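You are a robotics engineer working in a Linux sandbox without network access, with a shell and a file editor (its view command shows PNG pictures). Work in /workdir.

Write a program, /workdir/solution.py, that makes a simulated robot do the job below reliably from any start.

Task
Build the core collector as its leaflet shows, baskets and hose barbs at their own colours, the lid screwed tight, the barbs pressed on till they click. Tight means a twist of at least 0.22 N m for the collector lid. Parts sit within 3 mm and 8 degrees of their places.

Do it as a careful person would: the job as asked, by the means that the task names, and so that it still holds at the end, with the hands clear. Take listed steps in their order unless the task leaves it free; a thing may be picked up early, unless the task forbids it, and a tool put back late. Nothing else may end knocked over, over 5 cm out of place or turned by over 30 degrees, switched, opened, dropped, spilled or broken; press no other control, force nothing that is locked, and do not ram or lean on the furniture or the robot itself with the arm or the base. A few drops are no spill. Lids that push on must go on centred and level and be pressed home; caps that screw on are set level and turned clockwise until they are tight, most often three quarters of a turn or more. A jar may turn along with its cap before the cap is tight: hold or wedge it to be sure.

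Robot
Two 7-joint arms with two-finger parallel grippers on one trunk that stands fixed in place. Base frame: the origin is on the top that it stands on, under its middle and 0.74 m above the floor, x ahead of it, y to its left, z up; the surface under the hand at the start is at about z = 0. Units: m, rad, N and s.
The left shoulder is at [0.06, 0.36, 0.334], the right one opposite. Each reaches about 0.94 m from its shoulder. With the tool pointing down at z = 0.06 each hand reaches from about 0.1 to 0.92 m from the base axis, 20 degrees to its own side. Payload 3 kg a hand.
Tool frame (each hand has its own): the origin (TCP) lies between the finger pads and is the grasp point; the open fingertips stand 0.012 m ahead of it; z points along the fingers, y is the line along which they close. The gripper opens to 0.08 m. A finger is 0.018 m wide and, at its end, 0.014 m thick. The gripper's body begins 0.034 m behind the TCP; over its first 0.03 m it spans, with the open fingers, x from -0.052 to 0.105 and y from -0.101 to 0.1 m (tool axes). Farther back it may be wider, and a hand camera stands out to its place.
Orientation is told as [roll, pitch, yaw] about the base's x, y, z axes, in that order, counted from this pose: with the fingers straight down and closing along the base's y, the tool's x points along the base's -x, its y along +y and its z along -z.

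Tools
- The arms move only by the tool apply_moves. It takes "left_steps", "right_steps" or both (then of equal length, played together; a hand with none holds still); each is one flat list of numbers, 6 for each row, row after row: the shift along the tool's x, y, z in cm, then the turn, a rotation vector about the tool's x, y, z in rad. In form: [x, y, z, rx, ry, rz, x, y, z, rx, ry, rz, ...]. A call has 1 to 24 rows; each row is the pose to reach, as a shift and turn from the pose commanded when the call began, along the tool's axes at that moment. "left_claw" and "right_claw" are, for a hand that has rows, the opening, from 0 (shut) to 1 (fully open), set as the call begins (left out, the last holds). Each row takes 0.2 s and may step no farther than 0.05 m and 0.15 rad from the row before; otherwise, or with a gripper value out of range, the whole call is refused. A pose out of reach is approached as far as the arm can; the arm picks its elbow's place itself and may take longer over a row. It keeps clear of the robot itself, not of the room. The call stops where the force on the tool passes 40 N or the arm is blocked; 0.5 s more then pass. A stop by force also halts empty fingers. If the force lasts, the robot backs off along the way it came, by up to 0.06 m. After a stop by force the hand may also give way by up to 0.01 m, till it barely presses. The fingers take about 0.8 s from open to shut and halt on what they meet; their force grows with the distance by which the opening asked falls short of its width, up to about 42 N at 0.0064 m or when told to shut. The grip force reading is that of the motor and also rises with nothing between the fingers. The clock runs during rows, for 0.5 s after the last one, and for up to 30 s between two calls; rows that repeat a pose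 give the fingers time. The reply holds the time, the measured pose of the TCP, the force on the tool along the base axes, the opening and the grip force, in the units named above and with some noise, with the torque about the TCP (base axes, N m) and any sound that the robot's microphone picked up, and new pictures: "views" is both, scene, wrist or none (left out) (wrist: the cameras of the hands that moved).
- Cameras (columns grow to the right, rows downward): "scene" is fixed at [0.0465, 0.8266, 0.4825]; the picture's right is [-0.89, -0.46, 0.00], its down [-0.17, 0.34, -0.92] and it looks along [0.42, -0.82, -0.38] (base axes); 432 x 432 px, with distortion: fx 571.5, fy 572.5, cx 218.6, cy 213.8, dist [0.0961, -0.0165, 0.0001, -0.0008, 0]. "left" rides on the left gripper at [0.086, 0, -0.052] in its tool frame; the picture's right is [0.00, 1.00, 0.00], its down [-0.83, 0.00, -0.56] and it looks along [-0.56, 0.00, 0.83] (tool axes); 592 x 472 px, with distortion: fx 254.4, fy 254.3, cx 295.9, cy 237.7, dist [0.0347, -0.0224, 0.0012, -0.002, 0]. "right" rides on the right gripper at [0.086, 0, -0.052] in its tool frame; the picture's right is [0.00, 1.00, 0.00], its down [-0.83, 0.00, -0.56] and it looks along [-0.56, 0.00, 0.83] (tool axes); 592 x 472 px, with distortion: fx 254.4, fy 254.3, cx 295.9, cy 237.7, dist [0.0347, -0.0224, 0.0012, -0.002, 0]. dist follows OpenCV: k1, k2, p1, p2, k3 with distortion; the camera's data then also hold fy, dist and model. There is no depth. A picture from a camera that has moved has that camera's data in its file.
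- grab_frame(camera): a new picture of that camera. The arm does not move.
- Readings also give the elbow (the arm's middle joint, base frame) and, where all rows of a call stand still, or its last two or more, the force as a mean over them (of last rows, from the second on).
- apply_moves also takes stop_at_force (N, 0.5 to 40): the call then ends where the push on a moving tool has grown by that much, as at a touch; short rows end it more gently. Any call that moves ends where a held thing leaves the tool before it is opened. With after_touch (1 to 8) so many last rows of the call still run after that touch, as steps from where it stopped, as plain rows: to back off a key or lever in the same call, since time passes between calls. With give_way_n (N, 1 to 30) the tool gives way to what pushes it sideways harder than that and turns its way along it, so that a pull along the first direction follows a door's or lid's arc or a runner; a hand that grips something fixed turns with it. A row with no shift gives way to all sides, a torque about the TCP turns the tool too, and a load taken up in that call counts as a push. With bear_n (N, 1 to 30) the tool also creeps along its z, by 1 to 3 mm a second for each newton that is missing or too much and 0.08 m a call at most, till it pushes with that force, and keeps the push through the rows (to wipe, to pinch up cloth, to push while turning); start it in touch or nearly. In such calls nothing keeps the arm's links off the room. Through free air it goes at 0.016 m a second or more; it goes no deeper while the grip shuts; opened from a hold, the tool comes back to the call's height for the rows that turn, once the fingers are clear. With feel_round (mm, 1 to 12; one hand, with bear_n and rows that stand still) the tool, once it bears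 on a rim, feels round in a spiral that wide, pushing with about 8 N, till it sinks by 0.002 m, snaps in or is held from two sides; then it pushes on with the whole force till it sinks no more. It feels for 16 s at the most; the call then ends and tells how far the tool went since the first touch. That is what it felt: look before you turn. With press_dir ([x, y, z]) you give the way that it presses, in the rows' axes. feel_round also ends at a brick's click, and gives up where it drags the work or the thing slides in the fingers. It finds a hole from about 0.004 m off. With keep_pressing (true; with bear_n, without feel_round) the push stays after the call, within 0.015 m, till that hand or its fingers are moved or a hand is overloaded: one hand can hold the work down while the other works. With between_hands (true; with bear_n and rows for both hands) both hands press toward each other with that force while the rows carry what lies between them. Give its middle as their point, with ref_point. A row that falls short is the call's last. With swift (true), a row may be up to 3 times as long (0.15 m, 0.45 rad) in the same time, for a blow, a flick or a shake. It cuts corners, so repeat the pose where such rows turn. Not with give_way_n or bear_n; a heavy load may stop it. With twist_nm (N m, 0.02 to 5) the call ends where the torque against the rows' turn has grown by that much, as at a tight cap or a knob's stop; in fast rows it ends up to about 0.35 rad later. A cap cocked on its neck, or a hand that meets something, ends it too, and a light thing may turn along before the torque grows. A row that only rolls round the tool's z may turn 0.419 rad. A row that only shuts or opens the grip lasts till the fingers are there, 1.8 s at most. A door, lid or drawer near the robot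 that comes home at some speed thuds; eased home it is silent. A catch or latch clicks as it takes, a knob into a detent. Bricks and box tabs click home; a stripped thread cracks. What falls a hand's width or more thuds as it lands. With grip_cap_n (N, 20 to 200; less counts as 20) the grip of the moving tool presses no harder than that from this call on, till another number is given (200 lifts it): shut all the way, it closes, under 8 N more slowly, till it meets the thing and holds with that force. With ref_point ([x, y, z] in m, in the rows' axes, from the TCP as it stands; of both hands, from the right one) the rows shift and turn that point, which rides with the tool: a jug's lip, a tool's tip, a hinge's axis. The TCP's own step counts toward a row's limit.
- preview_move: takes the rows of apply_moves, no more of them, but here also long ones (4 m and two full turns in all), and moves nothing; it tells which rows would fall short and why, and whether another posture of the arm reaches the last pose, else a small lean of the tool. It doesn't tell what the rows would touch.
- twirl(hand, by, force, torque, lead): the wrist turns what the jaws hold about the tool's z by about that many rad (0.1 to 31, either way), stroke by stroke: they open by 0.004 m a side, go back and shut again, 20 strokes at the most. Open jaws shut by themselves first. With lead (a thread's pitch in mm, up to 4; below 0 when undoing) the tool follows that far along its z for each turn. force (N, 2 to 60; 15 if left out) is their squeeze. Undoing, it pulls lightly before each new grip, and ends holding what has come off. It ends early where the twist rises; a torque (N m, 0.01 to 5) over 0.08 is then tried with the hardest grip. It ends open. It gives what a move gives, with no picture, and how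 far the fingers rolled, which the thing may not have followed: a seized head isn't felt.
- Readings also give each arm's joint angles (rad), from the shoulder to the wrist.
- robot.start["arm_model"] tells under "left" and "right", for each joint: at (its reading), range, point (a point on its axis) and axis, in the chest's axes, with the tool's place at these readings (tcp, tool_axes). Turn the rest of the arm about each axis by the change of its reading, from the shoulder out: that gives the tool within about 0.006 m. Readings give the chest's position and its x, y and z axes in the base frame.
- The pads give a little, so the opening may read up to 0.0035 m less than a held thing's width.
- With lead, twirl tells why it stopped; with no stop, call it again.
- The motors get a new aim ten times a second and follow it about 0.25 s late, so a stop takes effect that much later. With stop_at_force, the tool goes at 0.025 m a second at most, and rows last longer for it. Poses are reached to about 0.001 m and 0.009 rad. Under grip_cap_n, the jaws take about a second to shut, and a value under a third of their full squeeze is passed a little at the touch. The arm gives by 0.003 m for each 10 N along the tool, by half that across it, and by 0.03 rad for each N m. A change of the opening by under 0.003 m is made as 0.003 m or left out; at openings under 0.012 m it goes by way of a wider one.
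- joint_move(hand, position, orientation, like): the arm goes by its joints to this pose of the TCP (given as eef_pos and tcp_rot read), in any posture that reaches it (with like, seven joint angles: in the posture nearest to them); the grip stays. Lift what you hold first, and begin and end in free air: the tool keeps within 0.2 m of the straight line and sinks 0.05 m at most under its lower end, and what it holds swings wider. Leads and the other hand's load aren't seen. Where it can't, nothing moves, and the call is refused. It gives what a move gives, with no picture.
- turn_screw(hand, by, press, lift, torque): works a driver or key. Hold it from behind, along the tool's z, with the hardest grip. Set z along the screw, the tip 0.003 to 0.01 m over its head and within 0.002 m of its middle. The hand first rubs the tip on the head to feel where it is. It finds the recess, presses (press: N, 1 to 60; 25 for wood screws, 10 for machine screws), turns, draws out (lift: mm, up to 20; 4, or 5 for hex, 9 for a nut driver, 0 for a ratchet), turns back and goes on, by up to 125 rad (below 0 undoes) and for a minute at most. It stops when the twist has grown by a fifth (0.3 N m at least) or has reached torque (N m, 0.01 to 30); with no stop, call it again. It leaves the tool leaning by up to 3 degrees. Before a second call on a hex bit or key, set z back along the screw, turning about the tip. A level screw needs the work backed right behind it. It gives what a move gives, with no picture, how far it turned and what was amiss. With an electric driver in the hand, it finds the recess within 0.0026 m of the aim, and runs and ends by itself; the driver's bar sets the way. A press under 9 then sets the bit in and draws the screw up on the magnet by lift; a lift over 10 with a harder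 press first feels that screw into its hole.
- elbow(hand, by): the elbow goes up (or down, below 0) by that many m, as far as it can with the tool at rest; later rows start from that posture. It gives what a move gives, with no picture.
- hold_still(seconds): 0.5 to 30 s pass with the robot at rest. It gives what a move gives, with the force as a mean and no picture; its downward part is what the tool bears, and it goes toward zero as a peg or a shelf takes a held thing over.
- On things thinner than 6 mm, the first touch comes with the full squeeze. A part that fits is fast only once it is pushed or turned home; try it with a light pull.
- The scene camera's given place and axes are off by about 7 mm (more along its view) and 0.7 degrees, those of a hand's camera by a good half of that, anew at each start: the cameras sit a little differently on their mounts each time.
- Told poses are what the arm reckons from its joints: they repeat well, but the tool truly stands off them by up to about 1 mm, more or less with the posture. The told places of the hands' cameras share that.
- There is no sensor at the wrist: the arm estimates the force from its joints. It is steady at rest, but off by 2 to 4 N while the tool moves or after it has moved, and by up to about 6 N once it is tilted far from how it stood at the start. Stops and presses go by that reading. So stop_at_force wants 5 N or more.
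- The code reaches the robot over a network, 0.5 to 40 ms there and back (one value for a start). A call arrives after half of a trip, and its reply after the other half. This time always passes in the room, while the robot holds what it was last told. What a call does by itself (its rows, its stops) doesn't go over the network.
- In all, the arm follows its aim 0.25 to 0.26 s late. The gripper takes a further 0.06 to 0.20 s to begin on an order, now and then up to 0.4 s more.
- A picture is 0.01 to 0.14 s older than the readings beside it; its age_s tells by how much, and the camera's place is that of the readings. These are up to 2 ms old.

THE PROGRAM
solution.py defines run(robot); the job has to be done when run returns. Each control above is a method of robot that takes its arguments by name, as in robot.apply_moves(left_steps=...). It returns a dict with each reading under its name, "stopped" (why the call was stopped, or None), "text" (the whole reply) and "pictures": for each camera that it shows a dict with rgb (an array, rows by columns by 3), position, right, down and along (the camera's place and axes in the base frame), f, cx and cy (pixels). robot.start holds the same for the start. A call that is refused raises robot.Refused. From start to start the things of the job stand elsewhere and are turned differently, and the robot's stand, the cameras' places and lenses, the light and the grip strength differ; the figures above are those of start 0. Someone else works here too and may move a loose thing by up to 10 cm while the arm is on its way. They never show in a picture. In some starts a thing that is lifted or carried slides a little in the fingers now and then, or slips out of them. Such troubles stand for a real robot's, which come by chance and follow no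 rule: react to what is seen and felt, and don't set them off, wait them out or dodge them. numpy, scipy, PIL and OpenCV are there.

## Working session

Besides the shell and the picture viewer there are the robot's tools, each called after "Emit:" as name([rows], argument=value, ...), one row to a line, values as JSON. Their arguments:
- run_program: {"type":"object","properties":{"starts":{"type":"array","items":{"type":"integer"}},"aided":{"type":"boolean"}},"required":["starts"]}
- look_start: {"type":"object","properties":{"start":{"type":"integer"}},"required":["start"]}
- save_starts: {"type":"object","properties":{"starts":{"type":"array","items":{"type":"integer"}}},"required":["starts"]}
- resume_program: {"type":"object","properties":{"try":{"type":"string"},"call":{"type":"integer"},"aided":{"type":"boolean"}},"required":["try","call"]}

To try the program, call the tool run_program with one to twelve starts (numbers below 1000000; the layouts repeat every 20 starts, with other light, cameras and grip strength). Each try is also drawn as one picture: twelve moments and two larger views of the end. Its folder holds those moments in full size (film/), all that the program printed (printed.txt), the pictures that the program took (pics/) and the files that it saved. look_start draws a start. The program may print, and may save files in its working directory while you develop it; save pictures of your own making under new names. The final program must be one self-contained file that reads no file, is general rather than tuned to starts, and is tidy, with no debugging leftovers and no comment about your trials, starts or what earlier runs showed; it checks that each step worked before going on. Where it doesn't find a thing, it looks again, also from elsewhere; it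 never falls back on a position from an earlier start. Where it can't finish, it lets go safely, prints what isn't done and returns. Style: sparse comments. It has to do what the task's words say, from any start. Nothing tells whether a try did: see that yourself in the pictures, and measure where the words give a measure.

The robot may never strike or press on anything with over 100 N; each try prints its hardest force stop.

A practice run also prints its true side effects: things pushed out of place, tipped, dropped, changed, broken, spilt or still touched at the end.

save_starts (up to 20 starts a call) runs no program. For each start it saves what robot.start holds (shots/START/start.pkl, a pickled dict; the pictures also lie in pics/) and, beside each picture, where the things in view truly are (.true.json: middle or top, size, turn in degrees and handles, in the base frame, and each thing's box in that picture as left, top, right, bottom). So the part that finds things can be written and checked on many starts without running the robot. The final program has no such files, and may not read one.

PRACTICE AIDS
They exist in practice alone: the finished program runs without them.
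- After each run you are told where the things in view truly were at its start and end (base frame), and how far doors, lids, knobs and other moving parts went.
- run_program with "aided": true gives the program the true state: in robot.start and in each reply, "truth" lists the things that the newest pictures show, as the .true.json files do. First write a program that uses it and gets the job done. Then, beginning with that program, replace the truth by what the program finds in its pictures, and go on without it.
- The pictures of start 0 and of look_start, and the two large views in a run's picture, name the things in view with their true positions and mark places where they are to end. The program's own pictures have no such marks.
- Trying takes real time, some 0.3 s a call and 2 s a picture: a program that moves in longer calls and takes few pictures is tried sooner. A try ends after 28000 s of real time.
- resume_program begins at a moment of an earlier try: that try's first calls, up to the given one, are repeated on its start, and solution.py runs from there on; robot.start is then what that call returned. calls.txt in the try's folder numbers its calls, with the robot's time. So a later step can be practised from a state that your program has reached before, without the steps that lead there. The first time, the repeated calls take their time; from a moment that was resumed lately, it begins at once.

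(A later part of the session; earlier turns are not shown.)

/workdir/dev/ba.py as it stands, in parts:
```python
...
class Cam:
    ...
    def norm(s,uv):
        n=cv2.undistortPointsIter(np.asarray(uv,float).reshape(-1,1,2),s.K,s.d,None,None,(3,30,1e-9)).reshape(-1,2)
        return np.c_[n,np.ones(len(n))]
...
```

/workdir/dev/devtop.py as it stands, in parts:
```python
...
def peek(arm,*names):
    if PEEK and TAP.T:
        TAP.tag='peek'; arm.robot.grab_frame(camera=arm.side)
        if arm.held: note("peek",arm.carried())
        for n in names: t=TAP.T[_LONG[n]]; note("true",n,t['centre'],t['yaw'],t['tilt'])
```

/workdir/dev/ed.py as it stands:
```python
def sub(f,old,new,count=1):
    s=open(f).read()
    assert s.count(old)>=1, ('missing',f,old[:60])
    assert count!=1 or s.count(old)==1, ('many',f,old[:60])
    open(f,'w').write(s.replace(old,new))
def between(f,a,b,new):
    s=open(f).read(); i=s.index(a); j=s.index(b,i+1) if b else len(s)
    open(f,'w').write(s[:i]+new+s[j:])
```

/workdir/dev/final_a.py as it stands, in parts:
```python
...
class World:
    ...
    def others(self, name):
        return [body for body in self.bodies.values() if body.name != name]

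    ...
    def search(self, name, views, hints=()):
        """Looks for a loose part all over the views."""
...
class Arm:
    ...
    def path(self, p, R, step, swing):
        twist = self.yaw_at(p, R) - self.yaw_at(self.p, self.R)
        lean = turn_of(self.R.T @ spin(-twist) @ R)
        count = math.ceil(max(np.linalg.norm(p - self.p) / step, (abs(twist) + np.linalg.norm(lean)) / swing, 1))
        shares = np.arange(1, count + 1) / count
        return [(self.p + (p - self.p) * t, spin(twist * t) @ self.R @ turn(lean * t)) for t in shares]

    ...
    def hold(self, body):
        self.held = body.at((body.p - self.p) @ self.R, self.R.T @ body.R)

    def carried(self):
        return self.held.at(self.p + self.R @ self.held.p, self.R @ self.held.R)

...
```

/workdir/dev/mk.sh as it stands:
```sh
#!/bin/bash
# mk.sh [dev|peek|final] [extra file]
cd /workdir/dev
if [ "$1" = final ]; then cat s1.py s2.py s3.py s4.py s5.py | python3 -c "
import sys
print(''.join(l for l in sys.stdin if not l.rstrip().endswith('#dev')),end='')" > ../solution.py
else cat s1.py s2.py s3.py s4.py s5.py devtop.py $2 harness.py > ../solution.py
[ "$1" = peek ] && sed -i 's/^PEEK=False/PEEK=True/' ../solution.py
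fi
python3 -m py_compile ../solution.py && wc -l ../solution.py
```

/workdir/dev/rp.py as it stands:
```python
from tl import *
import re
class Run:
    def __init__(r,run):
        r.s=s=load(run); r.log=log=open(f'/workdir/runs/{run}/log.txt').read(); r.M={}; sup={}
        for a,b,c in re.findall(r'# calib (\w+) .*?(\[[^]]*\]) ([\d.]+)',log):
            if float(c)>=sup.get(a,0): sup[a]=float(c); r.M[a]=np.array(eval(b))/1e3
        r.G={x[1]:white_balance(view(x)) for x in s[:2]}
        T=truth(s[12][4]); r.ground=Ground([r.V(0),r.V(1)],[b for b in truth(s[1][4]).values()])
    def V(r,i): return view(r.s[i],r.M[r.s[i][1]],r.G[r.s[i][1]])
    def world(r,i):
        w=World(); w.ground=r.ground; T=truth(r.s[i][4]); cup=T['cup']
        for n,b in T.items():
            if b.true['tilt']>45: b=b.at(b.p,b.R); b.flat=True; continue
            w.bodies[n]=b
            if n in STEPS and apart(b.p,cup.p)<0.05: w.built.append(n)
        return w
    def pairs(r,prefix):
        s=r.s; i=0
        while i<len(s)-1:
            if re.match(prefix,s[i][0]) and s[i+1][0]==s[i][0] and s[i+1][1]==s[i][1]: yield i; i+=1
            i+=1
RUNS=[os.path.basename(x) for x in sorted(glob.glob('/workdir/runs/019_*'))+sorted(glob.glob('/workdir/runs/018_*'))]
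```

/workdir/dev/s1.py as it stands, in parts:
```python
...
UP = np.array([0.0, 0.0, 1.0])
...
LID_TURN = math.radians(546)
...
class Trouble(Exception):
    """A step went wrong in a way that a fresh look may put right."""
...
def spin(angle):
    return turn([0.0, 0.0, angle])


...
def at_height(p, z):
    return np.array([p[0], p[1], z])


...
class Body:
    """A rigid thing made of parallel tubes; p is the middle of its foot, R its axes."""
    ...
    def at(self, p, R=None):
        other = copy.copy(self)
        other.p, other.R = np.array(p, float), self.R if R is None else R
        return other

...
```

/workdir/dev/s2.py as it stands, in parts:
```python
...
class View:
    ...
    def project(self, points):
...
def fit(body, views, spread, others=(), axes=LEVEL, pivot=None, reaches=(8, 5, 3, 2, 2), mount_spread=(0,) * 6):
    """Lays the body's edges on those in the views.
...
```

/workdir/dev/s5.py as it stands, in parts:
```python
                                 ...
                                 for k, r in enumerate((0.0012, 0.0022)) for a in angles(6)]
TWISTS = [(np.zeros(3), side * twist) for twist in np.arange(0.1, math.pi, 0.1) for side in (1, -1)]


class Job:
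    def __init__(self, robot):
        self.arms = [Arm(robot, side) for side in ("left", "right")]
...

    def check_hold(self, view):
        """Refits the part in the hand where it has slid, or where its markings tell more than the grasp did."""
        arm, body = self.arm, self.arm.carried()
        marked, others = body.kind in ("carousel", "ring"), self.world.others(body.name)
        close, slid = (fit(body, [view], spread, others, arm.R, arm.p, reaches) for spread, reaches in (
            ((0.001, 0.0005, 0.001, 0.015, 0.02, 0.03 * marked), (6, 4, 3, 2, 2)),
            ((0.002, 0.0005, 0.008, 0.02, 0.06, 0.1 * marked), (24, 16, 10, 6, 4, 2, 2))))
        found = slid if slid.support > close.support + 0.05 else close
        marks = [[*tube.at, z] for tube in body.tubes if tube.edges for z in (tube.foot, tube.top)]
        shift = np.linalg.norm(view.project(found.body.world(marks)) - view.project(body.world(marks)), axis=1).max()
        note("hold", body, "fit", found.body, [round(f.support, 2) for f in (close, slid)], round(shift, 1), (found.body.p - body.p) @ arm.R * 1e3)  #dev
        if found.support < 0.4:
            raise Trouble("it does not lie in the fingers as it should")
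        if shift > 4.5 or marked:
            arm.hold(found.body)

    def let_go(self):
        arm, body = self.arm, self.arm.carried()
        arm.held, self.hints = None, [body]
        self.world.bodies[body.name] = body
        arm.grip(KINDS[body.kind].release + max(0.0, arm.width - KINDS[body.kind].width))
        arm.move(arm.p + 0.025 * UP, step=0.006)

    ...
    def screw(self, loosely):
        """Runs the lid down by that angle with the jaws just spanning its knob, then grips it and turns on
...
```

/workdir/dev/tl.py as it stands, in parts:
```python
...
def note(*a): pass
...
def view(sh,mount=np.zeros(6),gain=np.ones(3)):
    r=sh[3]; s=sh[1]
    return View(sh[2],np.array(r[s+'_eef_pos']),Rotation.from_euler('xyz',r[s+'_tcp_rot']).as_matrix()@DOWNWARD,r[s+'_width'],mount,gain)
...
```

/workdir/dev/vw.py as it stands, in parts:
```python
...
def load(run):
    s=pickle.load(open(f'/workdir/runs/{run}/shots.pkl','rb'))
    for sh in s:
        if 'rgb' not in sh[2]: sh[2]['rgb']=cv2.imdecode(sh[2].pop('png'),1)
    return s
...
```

View /workdir/v/a.png

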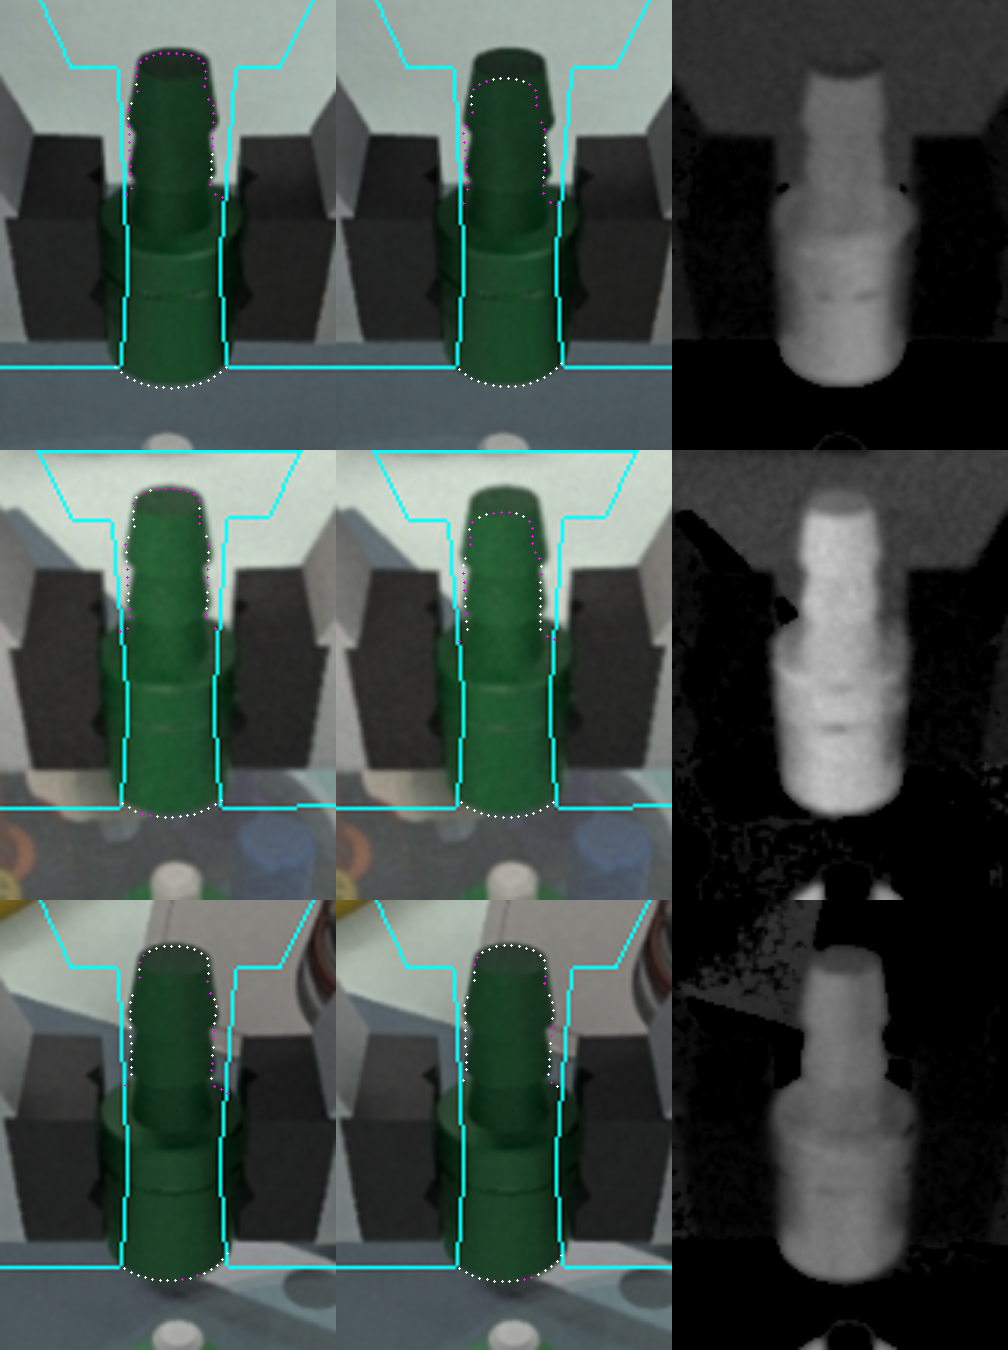

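```bash
cd /workdir; python3 - <<'E'
import re,glob,numpy as np,collections
np.set_printoptions(precision=1,suppress=True)
D=collections.defaultdict(list)
for f in sorted(glob.glob('runs/0[12]*/log.txt')+glob.glob('runs/03*/log.txt')):
    for l in open(f):
        m=re.search(r'# hold (.*?)\((.*?) t(\d+).*?\|e (\S+) T(\d+).*?\) fit .*?\(.*? t(\d+).*?\|e (\S+) T.*?\) \[(\S+),(\S+)\] (\S+) (\[.*\])',l)
        if m:
            e0=np.array(eval(m[4])); e1=np.array(eval(m[7]))
            D[m[1].split()[-1]].append((np.hypot(*e0[:2]),abs(e0[2]),int(m[5]),np.hypot(*e1[:2]),abs(e1[2]),int(m[6]),float(m[8]),float(m[9]),f.split('/')[1]))
for k,v in D.items():
    a=np.array([x[:8] for x in v]); print(k,len(a))
    for i,n in enumerate('xy0 z0 truetilt xy1 z1 fittilt sup_close sup_slid'.split()):
        print('   ',n,np.round(np.percentile(a[:,i],[0,5,50,95,99,100]),2).tolist())
    print('    worst xy0',[(round(x[0],1),x[2],x[8]) for x in sorted(v,key=lambda x:-x[0])[:4]])
    print('    worst tilt',[(round(x[0],1),x[2],x[8]) for x in sorted(v,key=lambda x:-x[2])[:4]])
E
```

```text
sieve 119
    xy0 [0.0, 0.14, 0.61, 1.44, 1.68, 1.92]
    z0 [0.0, 0.0, 0.3, 0.7, 3.44, 7.0]
    truetilt [0.0, 0.0, 0.0, 1.0, 1.0, 2.0]
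    xy1 [0.1, 0.22, 0.71, 1.64, 1.87, 1.94]
    z1 [0.0, 0.0, 0.3, 0.71, 0.98, 1.2]
    fittilt [0.0, 0.0, 0.0, 1.0, 1.82, 2.0]
    sup_close [0.37, 0.73, 0.86, 0.94, 0.96, 0.97]
    sup_slid [0.37, 0.62, 0.85, 0.93, 0.96, 0.97]
    worst xy0 [(np.float64(1.9), 0, '024_start8'), (np.float64(1.7), 0, '028_start129'), (np.float64(1.6), 0, '027_start109'), (np.float64(1.6), 0, '028_start122')]
    worst tilt [(np.float64(0.9), 2, '028_start128'), (np.float64(0.4), 1, '019_start13'), (np.float64(1.2), 1, '028_start128'), (np.float64(0.5), 1, '029_start127')]
carousel 118
    xy0 [0.0, 0.14, 0.6, 1.17, 1.68, 2.6]
    z0 [0.0, 0.0, 0.4, 0.91, 3.18, 6.6]
    truetilt [0.0, 0.0, 0.0, 0.15, 1.0, 1.0]
    xy1 [0.0, 0.14, 0.61, 1.11, 1.45, 1.53]
    z1 [0.0, 0.09, 0.3, 0.8, 0.9, 1.0]
    fittilt [0.0, 0.0, 0.0, 1.0, 1.0, 1.0]
    sup_close [0.97, 0.98, 1.0, 1.0, 1.0, 1.0]
    sup_slid [0.97, 0.98, 1.0, 1.0, 1.0, 1.0]
    worst xy0 [(np.float64(2.6), 1, '019_start19'), (np.float64(1.7), 1, '028_start129'), (np.float64(1.6), 0, '025_start5'), (np.float64(1.5), 0, '019_start14')]
    worst tilt [(np.float64(2.6), 1, '019_start19'), (np.float64(0.6), 1, '019_start9'), (np.float64(1.7), 1, '028_start129'), (np.float64(1.3), 1, '030_start138')]
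basket 660
    xy0 [0.0, 0.14, 0.61, 1.32, 1.69, 2.02]
    z0 [0.0, 0.0, 0.3, 0.8, 1.14, 2.4]
    truetilt [0.0, 0.0, 1.0, 1.0, 2.0, 4.0]
    xy1 [0.0, 0.2, 0.63, 1.43, 1.79, 2.16]
    z1 [0.0, 0.0, 0.4, 1.0, 1.3, 1.8]
    fittilt [0.0, 0.0, 1.0, 2.0, 3.0, 6.0]
    sup_close [0.62, 0.82, 0.98, 1.0, 1.0, 1.0]
    sup_slid [0.41, 0.81, 0.98, 1.0, 1.0, 1.0]
    worst xy0 [(np.float64(2.0), 1, '025_start18'), (np.float64(2.0), 1, '019_start14'), (np.float64(2.0), 1, '019_start14'), (np.float64(1.8), 0, '019_start5')]
    worst tilt [(np.float64(1.5), 4, '019_start2'), (np.float64(1.1), 4, '019_start2'), (np.float64(0.5), 3, '019_start2'), (np.float64(0.5), 3, '019_start2')]
ring 102
    xy0 [0.1, 0.23, 1.09, 3.91, 4.11, 4.42]
    z0 [0.0, 0.0, 0.4, 0.99, 1.2, 4.1]
    truetilt [0.0, 0.0, 0.0, 1.0, 1.0, 2.0]
    xy1 [0.1, 0.14, 0.59, 1.48, 1.61, 1.62]
    z1 [0.0, 0.01, 0.4, 1.0, 1.2, 1.2]
    fittilt [0.0, 0.0, 0.0, 1.0, 1.0, 2.0]
    sup_close [0.4, 0.51, 0.92, 0.98, 0.98, 1.0]
    sup_slid [0.79, 0.85, 0.92, 0.98, 0.99, 0.99]
    worst xy0 [(np.float64(4.4), 0, '024_start8'), (np.float64(4.1), 0, '028_start122'), (np.float64(4.1), 0, '018_start4'), (np.float64(4.0), 0, '028_start129')]
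    worst tilt [(np.float64(3.3), 2, '025_start11'), (np.float64(1.2), 1, '018_start4'), (np.float64(0.4), 1, '019_start12'), (np.float64(0.6), 1, '019_start17')]
lid 106
    xy0 [0.1, 0.16, 0.61, 1.23, 1.79, 2.83]
    z0 [0.0, 0.0, 0.3, 0.88, 3.21, 5.5]
    truetilt [0.0, 0.0, 0.0, 1.0, 2.95, 3.0]
    xy1 [0.1, 0.36, 1.0, 2.06, 2.38, 2.4]
    z1 [0.0, 0.0, 0.5, 1.1, 1.3, 1.3]
    fittilt [0.0, 0.0, 1.0, 2.0, 3.0, 3.0]
    sup_close [0.46, 0.53, 0.66, 0.75, 0.78, 0.79]
    sup_slid [0.38, 0.49, 0.66, 0.75, 0.79, 0.8]
    worst xy0 [(np.float64(2.8), 3, '030_start134'), (np.float64(1.8), 1, '018_start4'), (np.float64(1.5), 0, '028_start129'), (np.float64(1.3), 1, '018_start0')]
    worst tilt [(np.float64(1.0), 3, '018_start7'), (np.float64(2.8), 3, '030_start134'), (np.float64(0.9), 2, '018_start4'), (np.float64(1.3), 1, '018_start0')]
barb 200
    xy0 [0.1, 0.14, 0.58, 1.36, 1.73, 2.25]
    z0 [0.0, 0.0, 0.3, 0.9, 1.61, 3.6]
    truetilt [0.0, 0.0, 0.0, 1.0, 1.07, 9.0]
    xy1 [0.1, 0.2, 0.78, 1.94, 2.49, 3.0]
    z1 [0.0, 0.0, 0.4, 1.2, 1.91, 3.2]
    fittilt [0.0, 0.0, 1.0, 5.0, 6.02, 9.0]
    sup_close [0.41, 0.58, 0.84, 0.94, 0.98, 1.0]
    sup_slid [0.42, 0.58, 0.86, 0.95, 0.98, 1.0]
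    worst xy0 [(np.float64(2.2), 0, '030_start139'), (np.float64(2.2), 0, '030_start139'), (np.float64(1.7), 9, '030_start248'), (np.float64(1.7), 0, '028_start122')]
    worst tilt [(np.float64(1.7), 9, '030_start248'), (np.float64(1.5), 8, '033_start9168'), (np.float64(1.7), 1, '019_start19'), (np.float64(1.1), 1, '019_start19')]
```

```bash
cd /workdir/dev; cat > t42.py <<'E'
from rp import *
import collections, multiprocessing as mp, pickle
def old(body,view,others):
    close, slid = (fit(body, [view], spread, others, view.tool_R, view.tool_p, reaches) for spread, reaches in (
        ((0.001, 0.0005, 0.001, 0.015, 0.02, 0), (6, 4, 3, 2, 2)),
        ((0.002, 0.0005, 0.008, 0.02, 0.06, 0), (24, 16, 10, 6, 4, 2, 2))))
    found = slid if slid.support > close.support + 0.05 else close
    marks = [[*tube.at, z] for tube in body.tubes if tube.edges for z in (tube.foot, tube.top)]
    shift = np.linalg.norm(view.project(found.body.world(marks)) - view.project(body.world(marks)), axis=1).max()
    return (found.body if shift>4.5 else body), found.support
def new(body,view,others,sx=0.001,margin=0.05,thr=0.0015):
    drops=[0.0,0.003,0.006,0.009,-0.003]
    fits=[fit(body.at(body.p-d*UP),[view],(sx,0.0005,0.001,0.015,0.02,0),others,view.tool_R,view.tool_p,(6,4,3,2,2)) for d in drops]
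    return fits
def work(run):
    try: r=Run(run)
    except Exception as e: return []
    out=[]; pic=None; prev=None
    for l in r.log.splitlines():
        m=re.match(r'\d+ picture (\d+) (\w+) (.*)',l)
        if m and m[3]!='peek': pic=int(m[1]); tg=m[3]
        m=re.search(r'# hold (.*?)\((.*?) t(\d+)(?: y(\S+))? \|e (\S+) T(\d+)',l)
        if m and m[1] not in('carousel','ring') and int(m[3])<2:
            b=Body(m[1],np.array(eval(m[2]))/1e3,spin(math.radians(float(m[4] or 0)))); e0=np.array(eval(m[5]))/1e3
            v=r.V(pic); w=r.world(pic); others=w.others(b.name)
            for d in (0,0.003,0.006):
                bb=b.at(b.p+d*UP); v.carried=bb; true=b.p-e0
                o,s=old(bb,v,others); fits=new(bb,v,others)
                out.append((run,pic,tg,b.name,d,bb.p-true,o.p-true,s,[(f.body.p-true,f.support) for f in fits],v.tool_R[2,2]))
    return out
if __name__=='__main__':
    runs=[os.path.basename(os.path.dirname(x)) for x in sorted(glob.glob('/workdir/runs/02[4-9]*/shots.pkl')+glob.glob('/workdir/runs/03*/shots.pkl'))]
    print(len(runs))
    with mp.Pool(os.cpu_count()) as p: res=sum(p.map(work,runs,1),[])
    pickle.dump(res,open('o42.pkl','wb')); print(len(res))
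E
nproc; OMP_NUM_THREADS=1 OPENBLAS_NUM_THREADS=1 timeout 560 python3 t42.py
```

```text
2
46
2337
```

```bash
cd /workdir/dev; cat > t43.py <<'E'
import pickle,numpy as np,collections
res=pickle.load(open('o42.pkl','rb'))
drops=[0.0,0.003,0.006,0.009,-0.003]
def rule(r,margin,thr,n=4):
    prior,fits=r[5],r[8][:n]
    k=int(np.argmax([f[1]-margin*(i>0) for i,f in enumerate(fits)]))
    dz=fits[k][0][2]-prior[2]
    return prior+[0,0,dz*(abs(dz)>thr)],fits[k][1]
for kind in('sieve','basket','lid','barb'):
  for d in(0,0.003,0.006):
    R=[r for r in res if r[3].endswith(kind) and r[4]==d]
    def show(n,E,S):
        E=np.array(E)*1e3; print(f'{kind} d{d*1e3:.0f} {n:10s} xy',np.round(np.percentile(np.hypot(E[:,0],E[:,1]),[50,95,100]),1),'z',np.round(np.percentile(abs(E[:,2]),[50,95,99,100]),1),'sup',np.round(np.percentile(S,[0,1,5]),2))
    show('old',[r[6] for r in R],[r[7] for r in R])
    for m in(0.05,):
        o=[rule(r,m,0.0015) for r in R]; show(f'new{m}',[x[0] for x in o],[x[1] for x in o])
print([ (r[0],r[1],r[3],r[4],np.round(rule(r,.05,.0015)[0]*1e3,1).tolist(),[round(f[1],2) for f in r[8]]) for r in res if abs(rule(r,.05,.0015)[0][2])>0.0026][:20])
E
python3 t43.py
```

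```text
sieve d0 old        xy [0.7 1.5 1.9] z [0.3 0.7 0.8 0.9] sup [0.61 0.64 0.74]
sieve d0 new0.05    xy [0.7 1.5 1.9] z [0.3 0.7 0.8 0.9] sup [0.61 0.64 0.74]
sieve d3 old        xy [0.7 1.6 2.1] z [0.4 0.9 1.5 3.1] sup [0.6  0.65 0.69]
sieve d3 new0.05    xy [0.7 1.5 1.9] z [0.3 0.8 1.1 1.3] sup [0.66 0.67 0.74]
sieve d6 old        xy [ 0.8  6.4 10. ] z [0.3 1.8 5.7 5.9] sup [0.27 0.35 0.39]
sieve d6 new0.05    xy [0.7 1.5 1.9] z [0.3 0.8 1.1 1.3] sup [0.66 0.69 0.74]
basket d0 old        xy [0.6 1.3 2. ] z [0.3 0.8 1.1 2. ] sup [0.67 0.7  0.82]
basket d0 new0.05    xy [0.6 1.3 2. ] z [0.3 0.8 1.1 2.1] sup [0.6  0.7  0.82]
basket d3 old        xy [0.7 1.8 3.2] z [0.4 1.2 1.8 4.4] sup [0.63 0.68 0.84]
basket d3 new0.05    xy [0.6 1.3 2. ] z [0.4 1.3 2.4 3. ] sup [0.63 0.69 0.83]
basket d6 old        xy [ 0.7  1.9 10.8] z [ 0.4  1.5  6.  10.8] sup [0.44 0.61 0.82]
basket d6 new0.05    xy [0.6 1.3 2. ] z [0.4 1.3 2.  4. ] sup [0.63 0.71 0.83]
lid d0 old        xy [0.6 1.2 2.8] z [0.3 0.6 0.9 1.2] sup [0.44 0.48 0.53]
lid d0 new0.05    xy [0.6 1.2 2.8] z [0.3 0.6 0.9 1.2] sup [0.44 0.48 0.53]
lid d3 old        xy [1.  2.6 3.1] z [0.4 1.  1.5 2.2] sup [0.46 0.5  0.55]
lid d3 new0.05    xy [0.6 1.2 2.8] z [0.4 1.  2.1 2.5] sup [0.46 0.51 0.55]
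lid d6 old        xy [ 1.5  5.5 11.8] z [0.8 6.7 8.1 9.6] sup [0.35 0.35 0.42]
lid d6 new0.05    xy [0.6 1.2 2.8] z [0.5 1.3 1.9 2.4] sup [0.49 0.51 0.54]
barb d0 old        xy [0.6 2.  5.2] z [0.3 0.9 2.9 3.1] sup [0.53 0.55 0.62]
barb d0 new0.05    xy [0.6 1.4 2.2] z [0.3 0.9 3.3 4.2] sup [0.47 0.52 0.59]
barb d3 old        xy [0.9 2.7 4.4] z [0.3 1.7 3.9 4.9] sup [0.54 0.55 0.63]
barb d3 new0.05    xy [0.6 1.4 2.2] z [0.3 1.4 3.  3.4] sup [0.49 0.5  0.61]
barb d6 old        xy [0.9 3.5 5.2] z [0.5 2.2 5.4 6.4] sup [0.55 0.56 0.61]
barb d6 new0.05    xy [0.6 1.4 2.2] z [0.4 1.7 2.9 3.2] sup [0.5  0.54 0.63]
[('025_start10', 133, 'green barb', 0, [-0.1, 0.4, -4.2], [np.float64(0.63), np.float64(0.65), np.float64(0.68), np.float64(0.18), np.float64(0.65)]), ('025_start19', 92, 'green basket', 0.006, [-0.7, 0.9, 4.0], [np.float64(0.78), np.float64(0.75), np.float64(0.82), np.float64(0.74), np.float64(0.72)]), ('028_start127', 75, 'green basket', 0.003, [-0.3, 0.3, 3.0], [np.float64(0.95), np.float64(0.97), np.float64(0.79), np.float64(0.53), np.float64(0.98)]), ('028_start128', 44, 'red basket', 0.006, [0.4, 0.8, 2.6], [np.float64(0.98), np.float64(1.0), np.float64(1.0), np.float64(0.87), np.float64(0.91)]), ('029_start127', 44, 'red basket', 0.003, [-0.1, 0.3, 2.9], [np.float64(0.98), np.float64(0.98), np.float64(0.98), np.float64(0.58), np.float64(0.89)]), ('029_start127', 68, 'green basket', 0.003, [-1.1, 0.7, 2.9], [np.float64(0.97), np.float64(0.92), np.float64(0.71), np.float64(0.46), np.float64(0.89)]), ('030_start133', 48, 'red basket', 0.006, [-0.3, 0.1, 2.9], [np.float64(1.0), np.float64(1.0), np.float64(1.0), np.float64(0.98), np.float64(0.77)]), ('030_start248', 103, 'green barb', 0.003, [0.5, 0.6, 3.4], [np.float64(0.5), np.float64(0.47), np.float64(0.49), np.float64(0.2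), 0.0]), ('030_start248', 104, 'green barb', 0, [0.3, 1.7, -3.6], [np.float64(0.65), np.float64(0.68), np.float64(0.43), np.float64(0.5), np.float64(0.8)]), ('030_start251', 103, 'green barb', 0.003, [1.1, 0.7, 3.0], [np.float64(1.0), np.float64(1.0), 0.0, 0.0, 0.0]), ('030_start251', 103, 'green barb', 0.006, [1.1, 0.7, 2.9], [0.0, np.float64(1.0), np.float64(1.0), 0.0, 0.0]), ('030_start251', 104, 'green barb', 0.003, [0.7, 0.6, 3.0], [np.float64(1.0), np.float64(1.0), 0.0, 0.0, 0.0]), ('030_start251', 104, 'green barb', 0.006, [0.7, 0.6, 2.9], [0.0, np.float64(1.0), np.float64(1.0), 0.0, 0.0]), ('033_start9168', 102, 'green barb', 0.006, [-0.1, 0.5, -3.2], [0.0, np.float64(0.51), np.float64(0.52), np.float64(0.54), 0.0]), ('033_start9168', 103, 'green barb', 0, [-0.5, 1.4, -2.8], [np.float64(0.62), np.float64(0.65), np.float64(0.58), np.float64(0.47), np.float64(0.82)])]
```

```bash
cd /workdir/dev; mkdir -p bak4; cp s?.py bak4/; python3 - <<'E'
from ed import *
between('s5.py','    def check_hold(self, view):','    def let_go(self):','''    def check_hold(self, view):
        """Finds how far the part has slid down in the fingers, or its whole pose where its markings tell that."""
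        arm, body = self.arm, self.arm.carried()
        marked, others = body.kind in ("carousel", "ring"), self.world.others(body.name)
        fits = [fit(body.at(body.p - slid * UP), [view], (0.001, 0.0005, 0.001, 0.015, 0.02, 0.03 * marked),
                    others, arm.R, arm.p, (6, 4, 3, 2, 2)) for slid in ((0.0,) if marked else SLIDES)]
        if marked:
            fits.append(fit(body, [view], (0.002, 0.0005, 0.008, 0.02, 0.06, 0.1),
                            others, arm.R, arm.p, (24, 16, 10, 6, 4, 2, 2)))
        found = max(fits, key=lambda f: f.support + 0.05 * (f is fits[0]))
        note("hold", body, "fit", found.body, [round(f.support, 2) for f in fits], (found.body.p - body.p) @ arm.R * 1e3)  #dev
        if found.support < 0.35:
            raise Trouble("it does not lie in the fingers as it should")
        if marked:
            arm.hold(found.body)
        elif abs(found.body.p[2] - body.p[2]) > 0.0015:
            arm.hold(body.at(at_height(body.p, found.body.p[2])))

''')
sub('s5.py','''for side in (1, -1)]


class Job''','''for side in (1, -1)]
SLIDES = (0.0, 0.003, 0.006, 0.009)


class Job''')
E
cat ed.py; sed -n '/def check_hold/,/def line_up/p' s5.py | head -40
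cat > x1.py <<'E'

def run(robot):
    job = Job(robot); arm = job.arm = job.arms[0]
    print([l for l in robot.start["text"].splitlines() if not l.startswith(("right", "chest"))])
    robot.grab_frame(camera="scene")
    peek(arm, "lid", "cup")
    job.world.bodies["lid"] = Body("lid", arm.p - 0.0505 * UP)
    job.screw(LID_TURN - 0.4)
E
./mk.sh peek x1.py
```

```text
def sub(f,old,new,count=1):
    s=open(f).read()
    assert s.count(old)>=1, ('missing',f,old[:60])
    assert count!=1 or s.count(old)==1, ('many',f,old[:60])
    open(f,'w').write(s.replace(old,new))
def between(f,a,b,new):
    s=open(f).read(); i=s.index(a); j=s.index(b,i+1) if b else len(s)
    open(f,'w').write(s[:i]+new+s[j:])
    def check_hold(self, view):
        """Finds how far the part has slid down in the fingers, or its whole pose where its markings tell that."""
        arm, body = self.arm, self.arm.carried()
        marked, others = body.kind in ("carousel", "ring"), self.world.others(body.name)
        fits = [fit(body.at(body.p - slid * UP), [view], (0.001, 0.0005, 0.001, 0.015, 0.02, 0.03 * marked),
                    others, arm.R, arm.p, (6, 4, 3, 2, 2)) for slid in ((0.0,) if marked else SLIDES)]
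        if marked:
            fits.append(fit(body, [view], (0.002, 0.0005, 0.008, 0.02, 0.06, 0.1),
                            others, arm.R, arm.p, (24, 16, 10, 6, 4, 2, 2)))
        found = max(fits, key=lambda f: f.support + 0.05 * (f is fits[0]))
        note("hold", body, "fit", found.body, [round(f.support, 2) for f in fits], (found.body.p - body.p) @ arm.R * 1e3)  #dev
        if found.support < 0.35:
            raise Trouble("it does not lie in the fingers as it should")
        if marked:
            arm.hold(found.body)
        elif abs(found.body.p[2] - body.p[2]) > 0.0015:
            arm.hold(body.at(at_height(body.p, found.body.p[2])))

    def let_go(self):
        arm, body = self.arm, self.arm.carried()
        arm.held, self.hints = None, [body]
        self.world.bodies[body.name] = body
        arm.grip(KINDS[body.kind].release + max(0.0, arm.width - KINDS[body.kind].width))
        arm.move(arm.p + 0.025 * UP, step=0.006)

    def set_down(self, goal):
        arm = self.arm
        p, R = arm.pose_for(goal)
        self.travel(p + 0.04 * UP, R)
        arm.sink(p + 0.008 * UP, R, step=0.004, force=8)
        arm.sink(p - 0.0005 * UP, R, step=0.001, force=6)
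        self.let_go()
        self.world.bodies[goal.name] = self.world.at_rest(self.world[goal.name])

    def tell_ends(self, name):
        """Looks at one end of a lying basket, to learn which is its pierced top."""
        grasp = self.approach(name, lambda body: [g for g in side_grasps(body) if abs(g.R[2, 2]) < 0.3],
                              lambda body: [(body, 0.0)]).grasp
        body = self.world[name]
        self.arm.sink(body.world(grasp.p) + 0.015 * UP, step=0.004, force=8)
1623 ../solution.py
```

Emit:
resume_program(try="032_start6105", call=350, aided=true)

```text
start 6105: the program ran to its end; ended at 585 s after 66 calls; force stops 4, the hardest at 94 N; side effects: none; picture: runs/036_start6105/film.png
truly, at the start (base frame, m): sieve disc middle [0.238, 0.277, 0.019], turned 31.0 degrees; basket carousel middle [0.392, 0.252, 0.02], turned -87.0 degrees; red core basket middle [0.39, 0.03, 0.031], turned -90.0 degrees; orange core basket middle [0.328, 0.161, 0.031], turned -102.0 degrees; yellow core basket middle [0.341, -0.069, 0.031], turned -178.0 degrees; green core basket middle [0.39, 0.11, 0.031], turned -90.0 degrees; blue core basket middle [0.303, -0.042, 0.031], turned -86.0 degrees; purple core basket middle [0.39, 0.07, 0.031], turned -90.0 degrees; seal ring middle [0.265, -0.155, 0.012], turned -90.0 degrees; collector lid middle [0.418, -0.175, 0.035], turned 100.0 degrees; vacuum hose barb middle [0.435, 0.109, 0.017], turned 163.0 degrees; probe hose barb middle [0.442, -0.007, 0.017], turned -34.0 degrees; core collector leaflet middle [0.62, 0.05, 0.133], turned -90.0 degrees; yellow sorting bin middle [0.6, 0.445, 0.028], turned -90.0 degrees; grey sorting bin middle [0.6, -0.345, 0.028], turned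 -90.0 degrees; core collector board middle [0.345, 0.05, 0.009], turned -90.0 degrees
truly, at the end (base frame, m): basket carousel middle [0.269, 0.055, 0.054], turned -104.0 degrees; red core basket middle [0.261, 0.021, 0.047], turned -103.0 degrees; orange core basket middle [0.296, 0.031, 0.047], turned -114.0 degrees; yellow core basket middle [0.304, 0.066, 0.047], turned -161.0 degrees; green core basket middle [0.278, 0.09, 0.047], turned -103.0 degrees; blue core basket middle [0.243, 0.081, 0.047], turned -99.0 degrees; purple core basket middle [0.235, 0.046, 0.047], turned -148.0 degrees; seal ring middle [0.27, 0.056, 0.042], turned -86.0 degrees; collector lid middle [0.269, 0.056, 0.073], turned -102.0 degrees; vacuum hose barb middle [0.435, 0.107, 0.016], turned -107.0 degrees; probe hose barb middle [0.441, -0.009, 0.016], turned -123.0 degrees; collector cup middle [0.269, 0.056, 0.038], turned -103.0 degrees; core collector board middle [0.345, 0.05, 0.009], turned -90.0 degrees; core collector leaflet middle [0.62, 0.05, 0.133], turned -90.0 degrees
['t: 493.8', 'left_eef_pos: [0.2702, 0.0539, 0.0996]', 'left_tcp_rot: [-0.006, -0.002, -1.068]', 'left_ft_force: [0.0, -2.4, 0.7]', 'left_mean force: [-0.28, 4.86, 3.68]', 'left_moment: [0.15, -0.36, 0.03]', 'left_width: 0.0407', 'left_grasp_force: 0.1', 'left_joint angles: [-0.087, 0.044, 1.026, 2.813, -0.105, 0.305, -0.03]', 'left_elbow: [0.123, 0.295, 0.648]', "left joints allow a turn about the tool's z of: [4.363, -2.094]", 'stops so far: 2, the hardest at 48 N', 'stopped in row 1 (left hand): the force on the tool passed its limit at 47 N (the readings are from after the stop); the commanded pose is now the measured one']
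```

```bash
cd /workdir; grep -v "picture" runs/036_start6105/log.txt | cut -c1-260 | head -90; ls runs/036_start6105/pics | grep png | tail -30 | tr '\n' ' '
```

```text
   # true lid [0.27,0.054,0.078] 96.0 0
   # true cup [0.27,0.054,0.038] -92.0 0
3 t495.1 apply_moves left rows2 {'left_claw': 0.55} p[0.2699, 0.0539, 0.0996] r[-0.006, -0.002, -1.07] F[-0.3, -2.7, 0.6] M[0.19, -0.4, 0.03] w0.0445 g0.0 q[-0.1, 0.0, 1.0, 2.8, -0.1, 0.3, -0.0]
      > left joints allow a turn about the tool's z of: [4.363, -2.094] | stops so far: 2, the hardest at 48 N
4 t495.8 apply_moves left rows1 {} p[0.2699, 0.0539, 0.0996] r[-0.006, -0.002, -1.07] F[-0.4, -2.8, 0.5] M[0.21, -0.42, 0.02] w0.0445 g0.1 q[-0.1, 0.0, 1.0, 2.8, -0.1, 0.3, -0.0]
      > left joints allow a turn about the tool's z of: [4.363, -2.094] | stops so far: 2, the hardest at 48 N
5 t496.5 apply_moves left rows1 {} p[0.2711, 0.0538, 0.0997] r[0.005, 0.005, -1.059] F[-0.4, -1.0, 0.4] M[-0.07, -0.36, 0.01] w0.0445 g0.0 q[-0.1, 0.0, 1.0, 2.8, -0.1, 0.3, 0.0]
      > left joints allow a turn about the tool's z of: [4.363, -2.094] | stops so far: 2, the hardest at 48 N
6 t497.7 apply_moves left rows2 {'grip_cap_n': 28, 'left_claw': 0.4062} p[0.2707, 0.0536, 0.0996] r[0.005, 0.005, -1.061] F[-2.0, -1.8, 1.7] M[-0.03, -0.36, -0.02] w0.0328 g0.9 q[-0.1, 0.0, 1.0, 2.8, -0.1, 0.3, 0.0]
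      > left joints allow a turn about the tool's z of: [4.363, -2.094] | stops so far: 2, the hardest at 48 N
7 t502.0 apply_moves left rows18 {'twist_nm': 0.3} p[0.2706, 0.0539, 0.0977] r[0.002, 0.005, 2.932] F[-0.5, -3.6, 0.5] M[0.12, -0.52, -0.01] w0.0329 g16.8 q[-0.5, 0.2, 1.3, 2.8, -0.5, 0.3, -2.0]
      > left joints allow a turn about the tool's z of: [2.094, -4.363] | stops so far: 2, the hardest at 48 N
   # stroke 131 True 0 [-0.5,-3.6,0.5] 0.033
   # true lid [0.27,0.054,0.077] -26.0 0
   # true cup [0.27,0.054,0.038] -92.0 0
9 t503.2 apply_moves left rows2 {'left_claw': 0.55} p[0.2706, 0.0539, 0.0977] r[0.002, 0.003, 2.932] F[-0.5, -0.5, 0.6] M[-0.01, -0.39, -0.06] w0.0439 g0.1 q[-0.5, 0.2, 1.3, 2.8, -0.5, 0.3, -2.0]
      > left joints allow a turn about the tool's z of: [2.094, -4.363] | stops so far: 2, the hardest at 48 N
10 t506.3 apply_moves left rows13 {} p[0.2712, 0.0537, 0.099] r[-0.005, 0.002, -0.202] F[0.2, 0.3, 1.8] M[-0.14, -0.37, -0.16] w0.0439 g0.0 q[0.1, 0.0, 0.9, 2.8, -0.1, 0.3, 0.8]
      > left joints allow a turn about the tool's z of: [5.236, -1.222] | stops so far: 2, the hardest at 48 N
11 t507.1 apply_moves left rows1 {} p[0.2696, 0.0541, 0.0982] r[-0.002, -0.007, -0.219] F[0.3, -1.0, 0.9] M[0.0, -0.37, -0.17] w0.0439 g0.0 q[0.1, 0.0, 0.9, 2.8, -0.1, 0.3, 0.8]
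      > left joints allow a turn about the tool's z of: [5.236, -1.222] | stops so far: 2, the hardest at 48 N
12 t508.2 apply_moves left rows2 {'grip_cap_n': 28, 'left_claw': 0.4062} p[0.2696, 0.0539, 0.0982] r[0.0, -0.007, -0.217] F[-1.0, -0.4, 3.4] M[0.12, -0.39, -0.15] w0.0328 g34.4 q[0.1, 0.0, 0.9, 2.8, -0.1, 0.3, 0.8]
      > left joints allow a turn about the tool's z of: [5.236, -1.222] | stops so far: 2, the hardest at 48 N
13 t510.3 apply_moves left rows24 {'twist_nm': 0.3} p[0.2681, 0.0567, 0.0978] r[0.007, 0.002, -0.979] F[2.1, 0.4, -14.1] M[0.02, -0.16, -0.03] w0.0326 g33.8 q[0.0, 0.0, 0.9, 2.8, -0.1, 0.3, 0.1]
      > left joints allow a turn about the tool's z of: [4.363, -1.92] | stops so far: 3, the hardest at 74 N | stopped in row 8 (left hand): the force on the tool passed its limit at 74 N (the readings are from after the stop); the commanded pose is now the m
   # stroke 175 False 0 [2.1,0.4,-14.1] 0.033
   # true lid [0.268,0.057,0.077] -72.0 0
   # true cup [0.268,0.057,0.038] -96.0 0
15 t512.3 apply_moves left rows2 {'left_claw': 0.55} p[0.2685, 0.0574, 0.0972] r[0.011, 0.0, -0.977] F[-1.0, 0.1, 0.3] M[-0.13, -0.43, -0.13] w0.0445 g0.0 q[0.0, 0.0, 0.9, 2.8, -0.1, 0.3, 0.1]
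      > left joints allow a turn about the tool's z of: [4.363, -1.92] | stops so far: 4, the hardest at 94 N | stopped in row 1 (left hand): the force on the tool passed its limit at 94 N (the readings are from after the stop); the commanded pose is now the m
16 t513.6 apply_moves left rows2 {'left_claw': 0.55} p[0.2682, 0.0581, 0.0975] r[0.009, 0.0, -0.976] F[-0.5, -0.9, -0.2] M[0.03, -0.41, -0.18] w0.0445 g0.2 q[0.0, 0.0, 0.9, 2.8, -0.1, 0.3, 0.1]
      > left joints allow a turn about the tool's z of: [4.363, -1.92] | stops so far: 4, the hardest at 94 N
17 t514.3 apply_moves left rows1 {} p[0.271, 0.054, 0.0976] r[0.0, 0.002, -0.985] F[0.6, 0.3, 1.6] M[-0.09, -0.12, -0.1] w0.0445 g0.1 q[0.0, 0.1, 0.9, 2.8, -0.1, 0.3, 0.1]
      > left joints allow a turn about the tool's z of: [4.363, -1.92] | stops so far: 4, the hardest at 94 N
18 t515.1 apply_moves left rows1 {} p[0.2699, 0.0538, 0.0983] r[0.0, 0.002, -0.976] F[-0.5, -0.9, 0.9] M[-0.03, -0.3, -0.12] w0.0445 g0.0 q[0.0, 0.0, 0.9, 2.8, -0.1, 0.3, 0.1]
      > left joints allow a turn about the tool's z of: [4.363, -1.92] | stops so far: 4, the hardest at 94 N
19 t516.2 apply_moves left rows2 {'grip_cap_n': 28, 'left_claw': 0.4062} p[0.2706, 0.054, 0.0984] r[0.0, 0.002, -0.976] F[2.2, 0.2, 0.6] M[-0.04, -0.34, -0.18] w0.0326 g1.8 q[0.0, 0.0, 0.9, 2.8, -0.1, 0.3, 0.1]
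      > left joints allow a turn about the tool's z of: [4.363, -1.92] | stops so far: 4, the hardest at 94 N
20 t518.8 apply_moves left rows19 {'twist_nm': 0.3} p[0.2657, 0.0554, 0.0973] r[-0.007, 0.006, -2.089] F[-2.6, 0.4, 6.4] M[0.06, -0.13, 0.0] w0.0326 g2.3 q[-0.1, 0.0, 1.0, 2.8, -0.1, 0.3, -1.0]
      > left joints allow a turn about the tool's z of: [3.316, -3.142] | stops so far: 4, the hardest at 94 N | stopped in row 10 (left hand): the torque grew by the amount asked; the commanded pose is now the measured one
   # stroke 238 False 0 [-2.6,0.4,6.4] 0.033
   # true lid [0.268,0.06,0.076] -143.0 0
   # true cup [0.268,0.06,0.038] -103.0 0
22 t520.0 apply_moves left rows2 {'left_claw': 0.55} p[0.2669, 0.0548, 0.0971] r[-0.007, 0.006, -2.089] F[-0.9, -0.6, 1.0] M[0.0, -0.37, 0.02] w0.0445 g0.0 q[-0.1, 0.1, 1.0, 2.8, -0.2, 0.3, -1.0]
      > left joints allow a turn about the tool's z of: [3.316, -3.142] | stops so far: 4, the hardest at 94 N
23 t520.7 apply_moves left rows1 {} p[0.27, 0.0539, 0.0971] r[-0.001, 0.0, -2.089] F[-1.6, -0.6, 0.6] M[-0.06, -0.36, 0.05] w0.0445 g0.0 q[-0.1, 0.1, 1.0, 2.8, -0.2, 0.3, -1.0]
      > left joints allow a turn about the tool's z of: [3.316, -3.142] | stops so far: 4, the hardest at 94 N
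24 t521.5 apply_moves left rows1 {} p[0.2699, 0.0539, 0.0971] r[-0.001, 0.0, -2.089] F[-1.7, -0.5, 0.6] M[-0.06, -0.37, 0.05] w0.0445 g0.0 q[-0.1, 0.1, 1.0, 2.8, -0.2, 0.3, -1.0]
      > left joints allow a turn about the tool's z of: [3.316, -3.142] | stops so far: 4, the hardest at 94 N
25 t522.8 apply_moves left rows2 {'grip_cap_n': 28, 'left_claw': 0.4062} p[0.2667, 0.0557, 0.0972] r[0.002, 0.005, -2.091] F[-12.1, 3.0, 6.0] M[0.0, -0.13, 0.06] w0.034 g6.3 q[-0.1, 0.1, 1.0, 2.8, -0.2, 0.3, -1.0]
      > left joints allow a turn about the tool's z of: [3.316, -3.142] | stops so far: 4, the hardest at 94 N
26 t525.4 apply_moves left rows10 {'twist_nm': 0.3} p[0.2701, 0.0584, 0.0954] r[-0.005, 0.002, 2.93] F[0.2, 16.3, 6.7] M[0.1, -0.25, -0.24] w0.0346 g8.7 q[-0.3, 0.1, 1.2, 2.8, -0.3, 0.3, -2.2]
      > left joints allow a turn about the tool's z of: [2.094, -4.363] | stops so far: 4, the hardest at 94 N
   # stroke 311 True 0 [0.2,16.3,6.7] 0.035
   # true lid [0.268,0.059,0.075] 127.0 0
   # true cup [0.268,0.059,0.038] -103.0 0
28 t527.4 apply_moves left rows2 {'left_claw': 0.55} p[0.2702, 0.0589, 0.0953] r[-0.004, 0.002, 2.93] F[-0.2, -1.4, 1.2] M[0.12, -0.21, -0.2] w0.0439 g0.1 q[-0.3, 0.1, 1.2, 2.8, -0.3, 0.3, -2.2]
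      > left joints allow a turn about the tool's z of: [2.094, -4.363] | stops so far: 4, the hardest at 94 N
29 t530.5 apply_moves left rows13 {} p[0.2718, 0.0516, 0.0989] r[-0.005, 0.0, -0.199] F[3.7, 8.6, 2.7] M[-0.03, -0.48, -0.26] w0.0452 g4.1 q[0.2, 0.0, 0.8, 2.8, -0.1, 0.3, 0.8]
      > left joints allow a turn about the tool's z of: [5.236, -1.222] | stops so far: 4, the hardest at 94 N
30 t531.3 apply_moves left rows1 {} p[0.269, 0.0525, 0.097] r[0.002, -0.002, -0.216] F[2.8, 3.5, 3.4] M[-0.25, -0.15, -0.2] w0.0445 g2.1 q[0.2, 0.0, 0.8, 2.8, -0.1, 0.3, 0.8]
      > left joints allow a turn about the tool's z of: [5.236, -1.222] | stops so far: 4, the hardest at 94 N
31 t532.6 apply_moves left rows2 {'grip_cap_n': 28, 'left_claw': 0.4062} p[0.2699, 0.0566, 0.0968] r[0.004, -0.002, -0.215] F[4.5, 16.3, 7.8] M[-0.11, -0.28, -0.15] w0.0353 g8.9 q[0.2, 0.0, 0.8, 2.8, -0.1, 0.3, 0.8]
      > left joints allow a turn about the tool's z of: [5.236, -1.222] | stops so far: 4, the hardest at 94 N
32 t538.7 apply_moves left rows24 {'twist_nm': 0.3} p[0.2652, 0.0566, 0.0936] r[0.0, -0.005, 3.049] F[-15.6, 19.7, 14.4] M[0.13, -0.39, 0.08] w0.0355 g9.9 q[-0.3, 0.1, 1.2, 2.8, -0.4, 0.3, -2.0]
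      > left joints allow a turn about the tool's z of: [2.094, -4.189] | stops so far: 4, the hardest at 94 N
33 t539.5 apply_moves left rows1 {'twist_nm': 0.3} p[0.272, 0.0538, 0.0959] r[0.01, -0.004, 2.923] F[-2.5, 8.2, 1.3] M[0.01, -0.11, -0.21] w0.0338 g3.8 q[-0.4, 0.1, 1.2, 2.8, -0.4, 0.3, -2.1]
      > left joints allow a turn about the tool's z of: [2.094, -4.363] | stops so far: 4, the hardest at 94 N
   # stroke 491 True 0 [-2.5,8.2,1.3] 0.034
   # true lid [0.269,0.055,0.074] 7.0 0
   # true cup [0.269,0.055,0.038] -103.0 0
35 t541.5 apply_moves left rows2 {'left_claw': 0.55} p[0.2722, 0.0542, 0.0959] r[0.01, -0.002, 2.923] F[0.1, -0.7, 1.0] M[-0.02, -0.19, -0.25] w0.0439 g0.0 q[-0.4, 0.1, 1.2, 2.8, -0.4, 0.3, -2.1]
      > left joints allow a turn about the tool's z of: [2.094, -4.363] | stops so far: 4, the hardest at 94 N
36 t544.7 apply_moves left rows13 {} p[0.2714, 0.0515, 0.0972] r[-0.007, -0.009, -0.218] F[0.8, -1.6, 0.3] M[0.12, -0.15, -0.16] w0.0439 g0.1 q[0.2, 0.1, 0.8, 2.8, -0.1, 0.3, 0.8]
      > left joints allow a turn about the tool's z of: [5.236, -1.222] | stops so far: 4, the hardest at 94 N
37 t545.5 apply_moves left rows1 {} p[0.2701, 0.0538, 0.0967] r[-0.004, 0.004, -0.222] F[-0.1, -2.3, 1.1] M[0.21, -0.24, -0.16] w0.0439 g0.1 q[0.2, 0.0, 0.8, 2.8, -0.1, 0.3, 0.8]
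      > left joints allow a turn about the tool's z of: [5.236, -1.222] | stops so far: 4, the hardest at 94 N
38 t546.6 apply_moves left rows2 {'grip_cap_n': 28, 'left_claw': 0.4062} p[0.2703, 0.0548, 0.0965] r[-0.002, 0.005, -0.222] F[0.2, 0.8, 1.4] M[0.21, -0.34, -0.16] w0.0329 g2.0 q[0.2, 0.0, 0.8, 2.8, -0.1, 0.3, 0.8]
      > left joints allow a turn about the tool's z of: [5.236, -1.222] | stops so far: 4, the hardest at 94 N
39 t548.9 apply_moves left rows5 {'twist_nm': 0.3} p[0.2701, 0.054, 0.0958] r[0.002, 0.005, -0.773] F[-1.5, -1.5, 0.6] M[0.06, -0.58, -0.12] w0.0326 g33.6 q[0.1, 0.1, 0.8, 2.8, -0.1, 0.3, 0.3]
      > left joints allow a turn about the tool's z of: [4.538, -1.745] | stops so far: 4, the hardest at 94 N
   # stroke 523 True 0 [-1.5,-1.5,0.6] 0.033
   # true lid [0.269,0.055,0.074] -12.0 0
   # true cup [0.269,0.055,0.038] -103.0 0
41 t550.1 apply_moves left rows2 {'left_claw': 0.55} p[0.2701, 0.054, 0.0957] r[0.002, 0.005, -0.773] F[-1.2, -1.6, 0.5] M[-0.04, -0.41, -0.15] w0.0436 g0.0 q[0.1, 0.1, 0.8, 2.8, -0.1, 0.3, 0.3]
      > left joints allow a turn about the tool's z of: [4.538, -1.745] | stops so far: 4, the hardest at 94 N
42 t550.9 apply_moves left rows1 {} p[0.2698, 0.0543, 0.0963] r[-0.003, 0.0, -0.773] F[0.2, -1.2, -0.1] M[-0.04, -0.29, -0.14] w0.0436 g0.1 q[0.1, 0.0, 0.8, 2.8, -0.1, 0.3, 0.3]
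      > left joints allow a turn about the tool's z of: [4.538, -1.745] | stops so far: 4, the hardest at 94 N
43 t551.6 apply_moves left rows1 {} p[0.2701, 0.0529, 0.0967] r[-0.003, -0.002, -0.775] F[0.9, -0.2, 0.6] M[-0.13, -0.2, -0.14] w0.0436 g0.2 q[0.1, 0.1, 0.8, 2.8, -0.1, 0.3, 0.3]
      > left joints allow a turn about the tool's z of: [4.712, -1.745] | stops so far: 4, the hardest at 94 N
395_scene.png 396_left.png 402_left.png 408_left.png 415_left.png 422_left.png 429_left.png 436_left.png 442_left.png 448_left.png 454_left.png 461_left.png 
```

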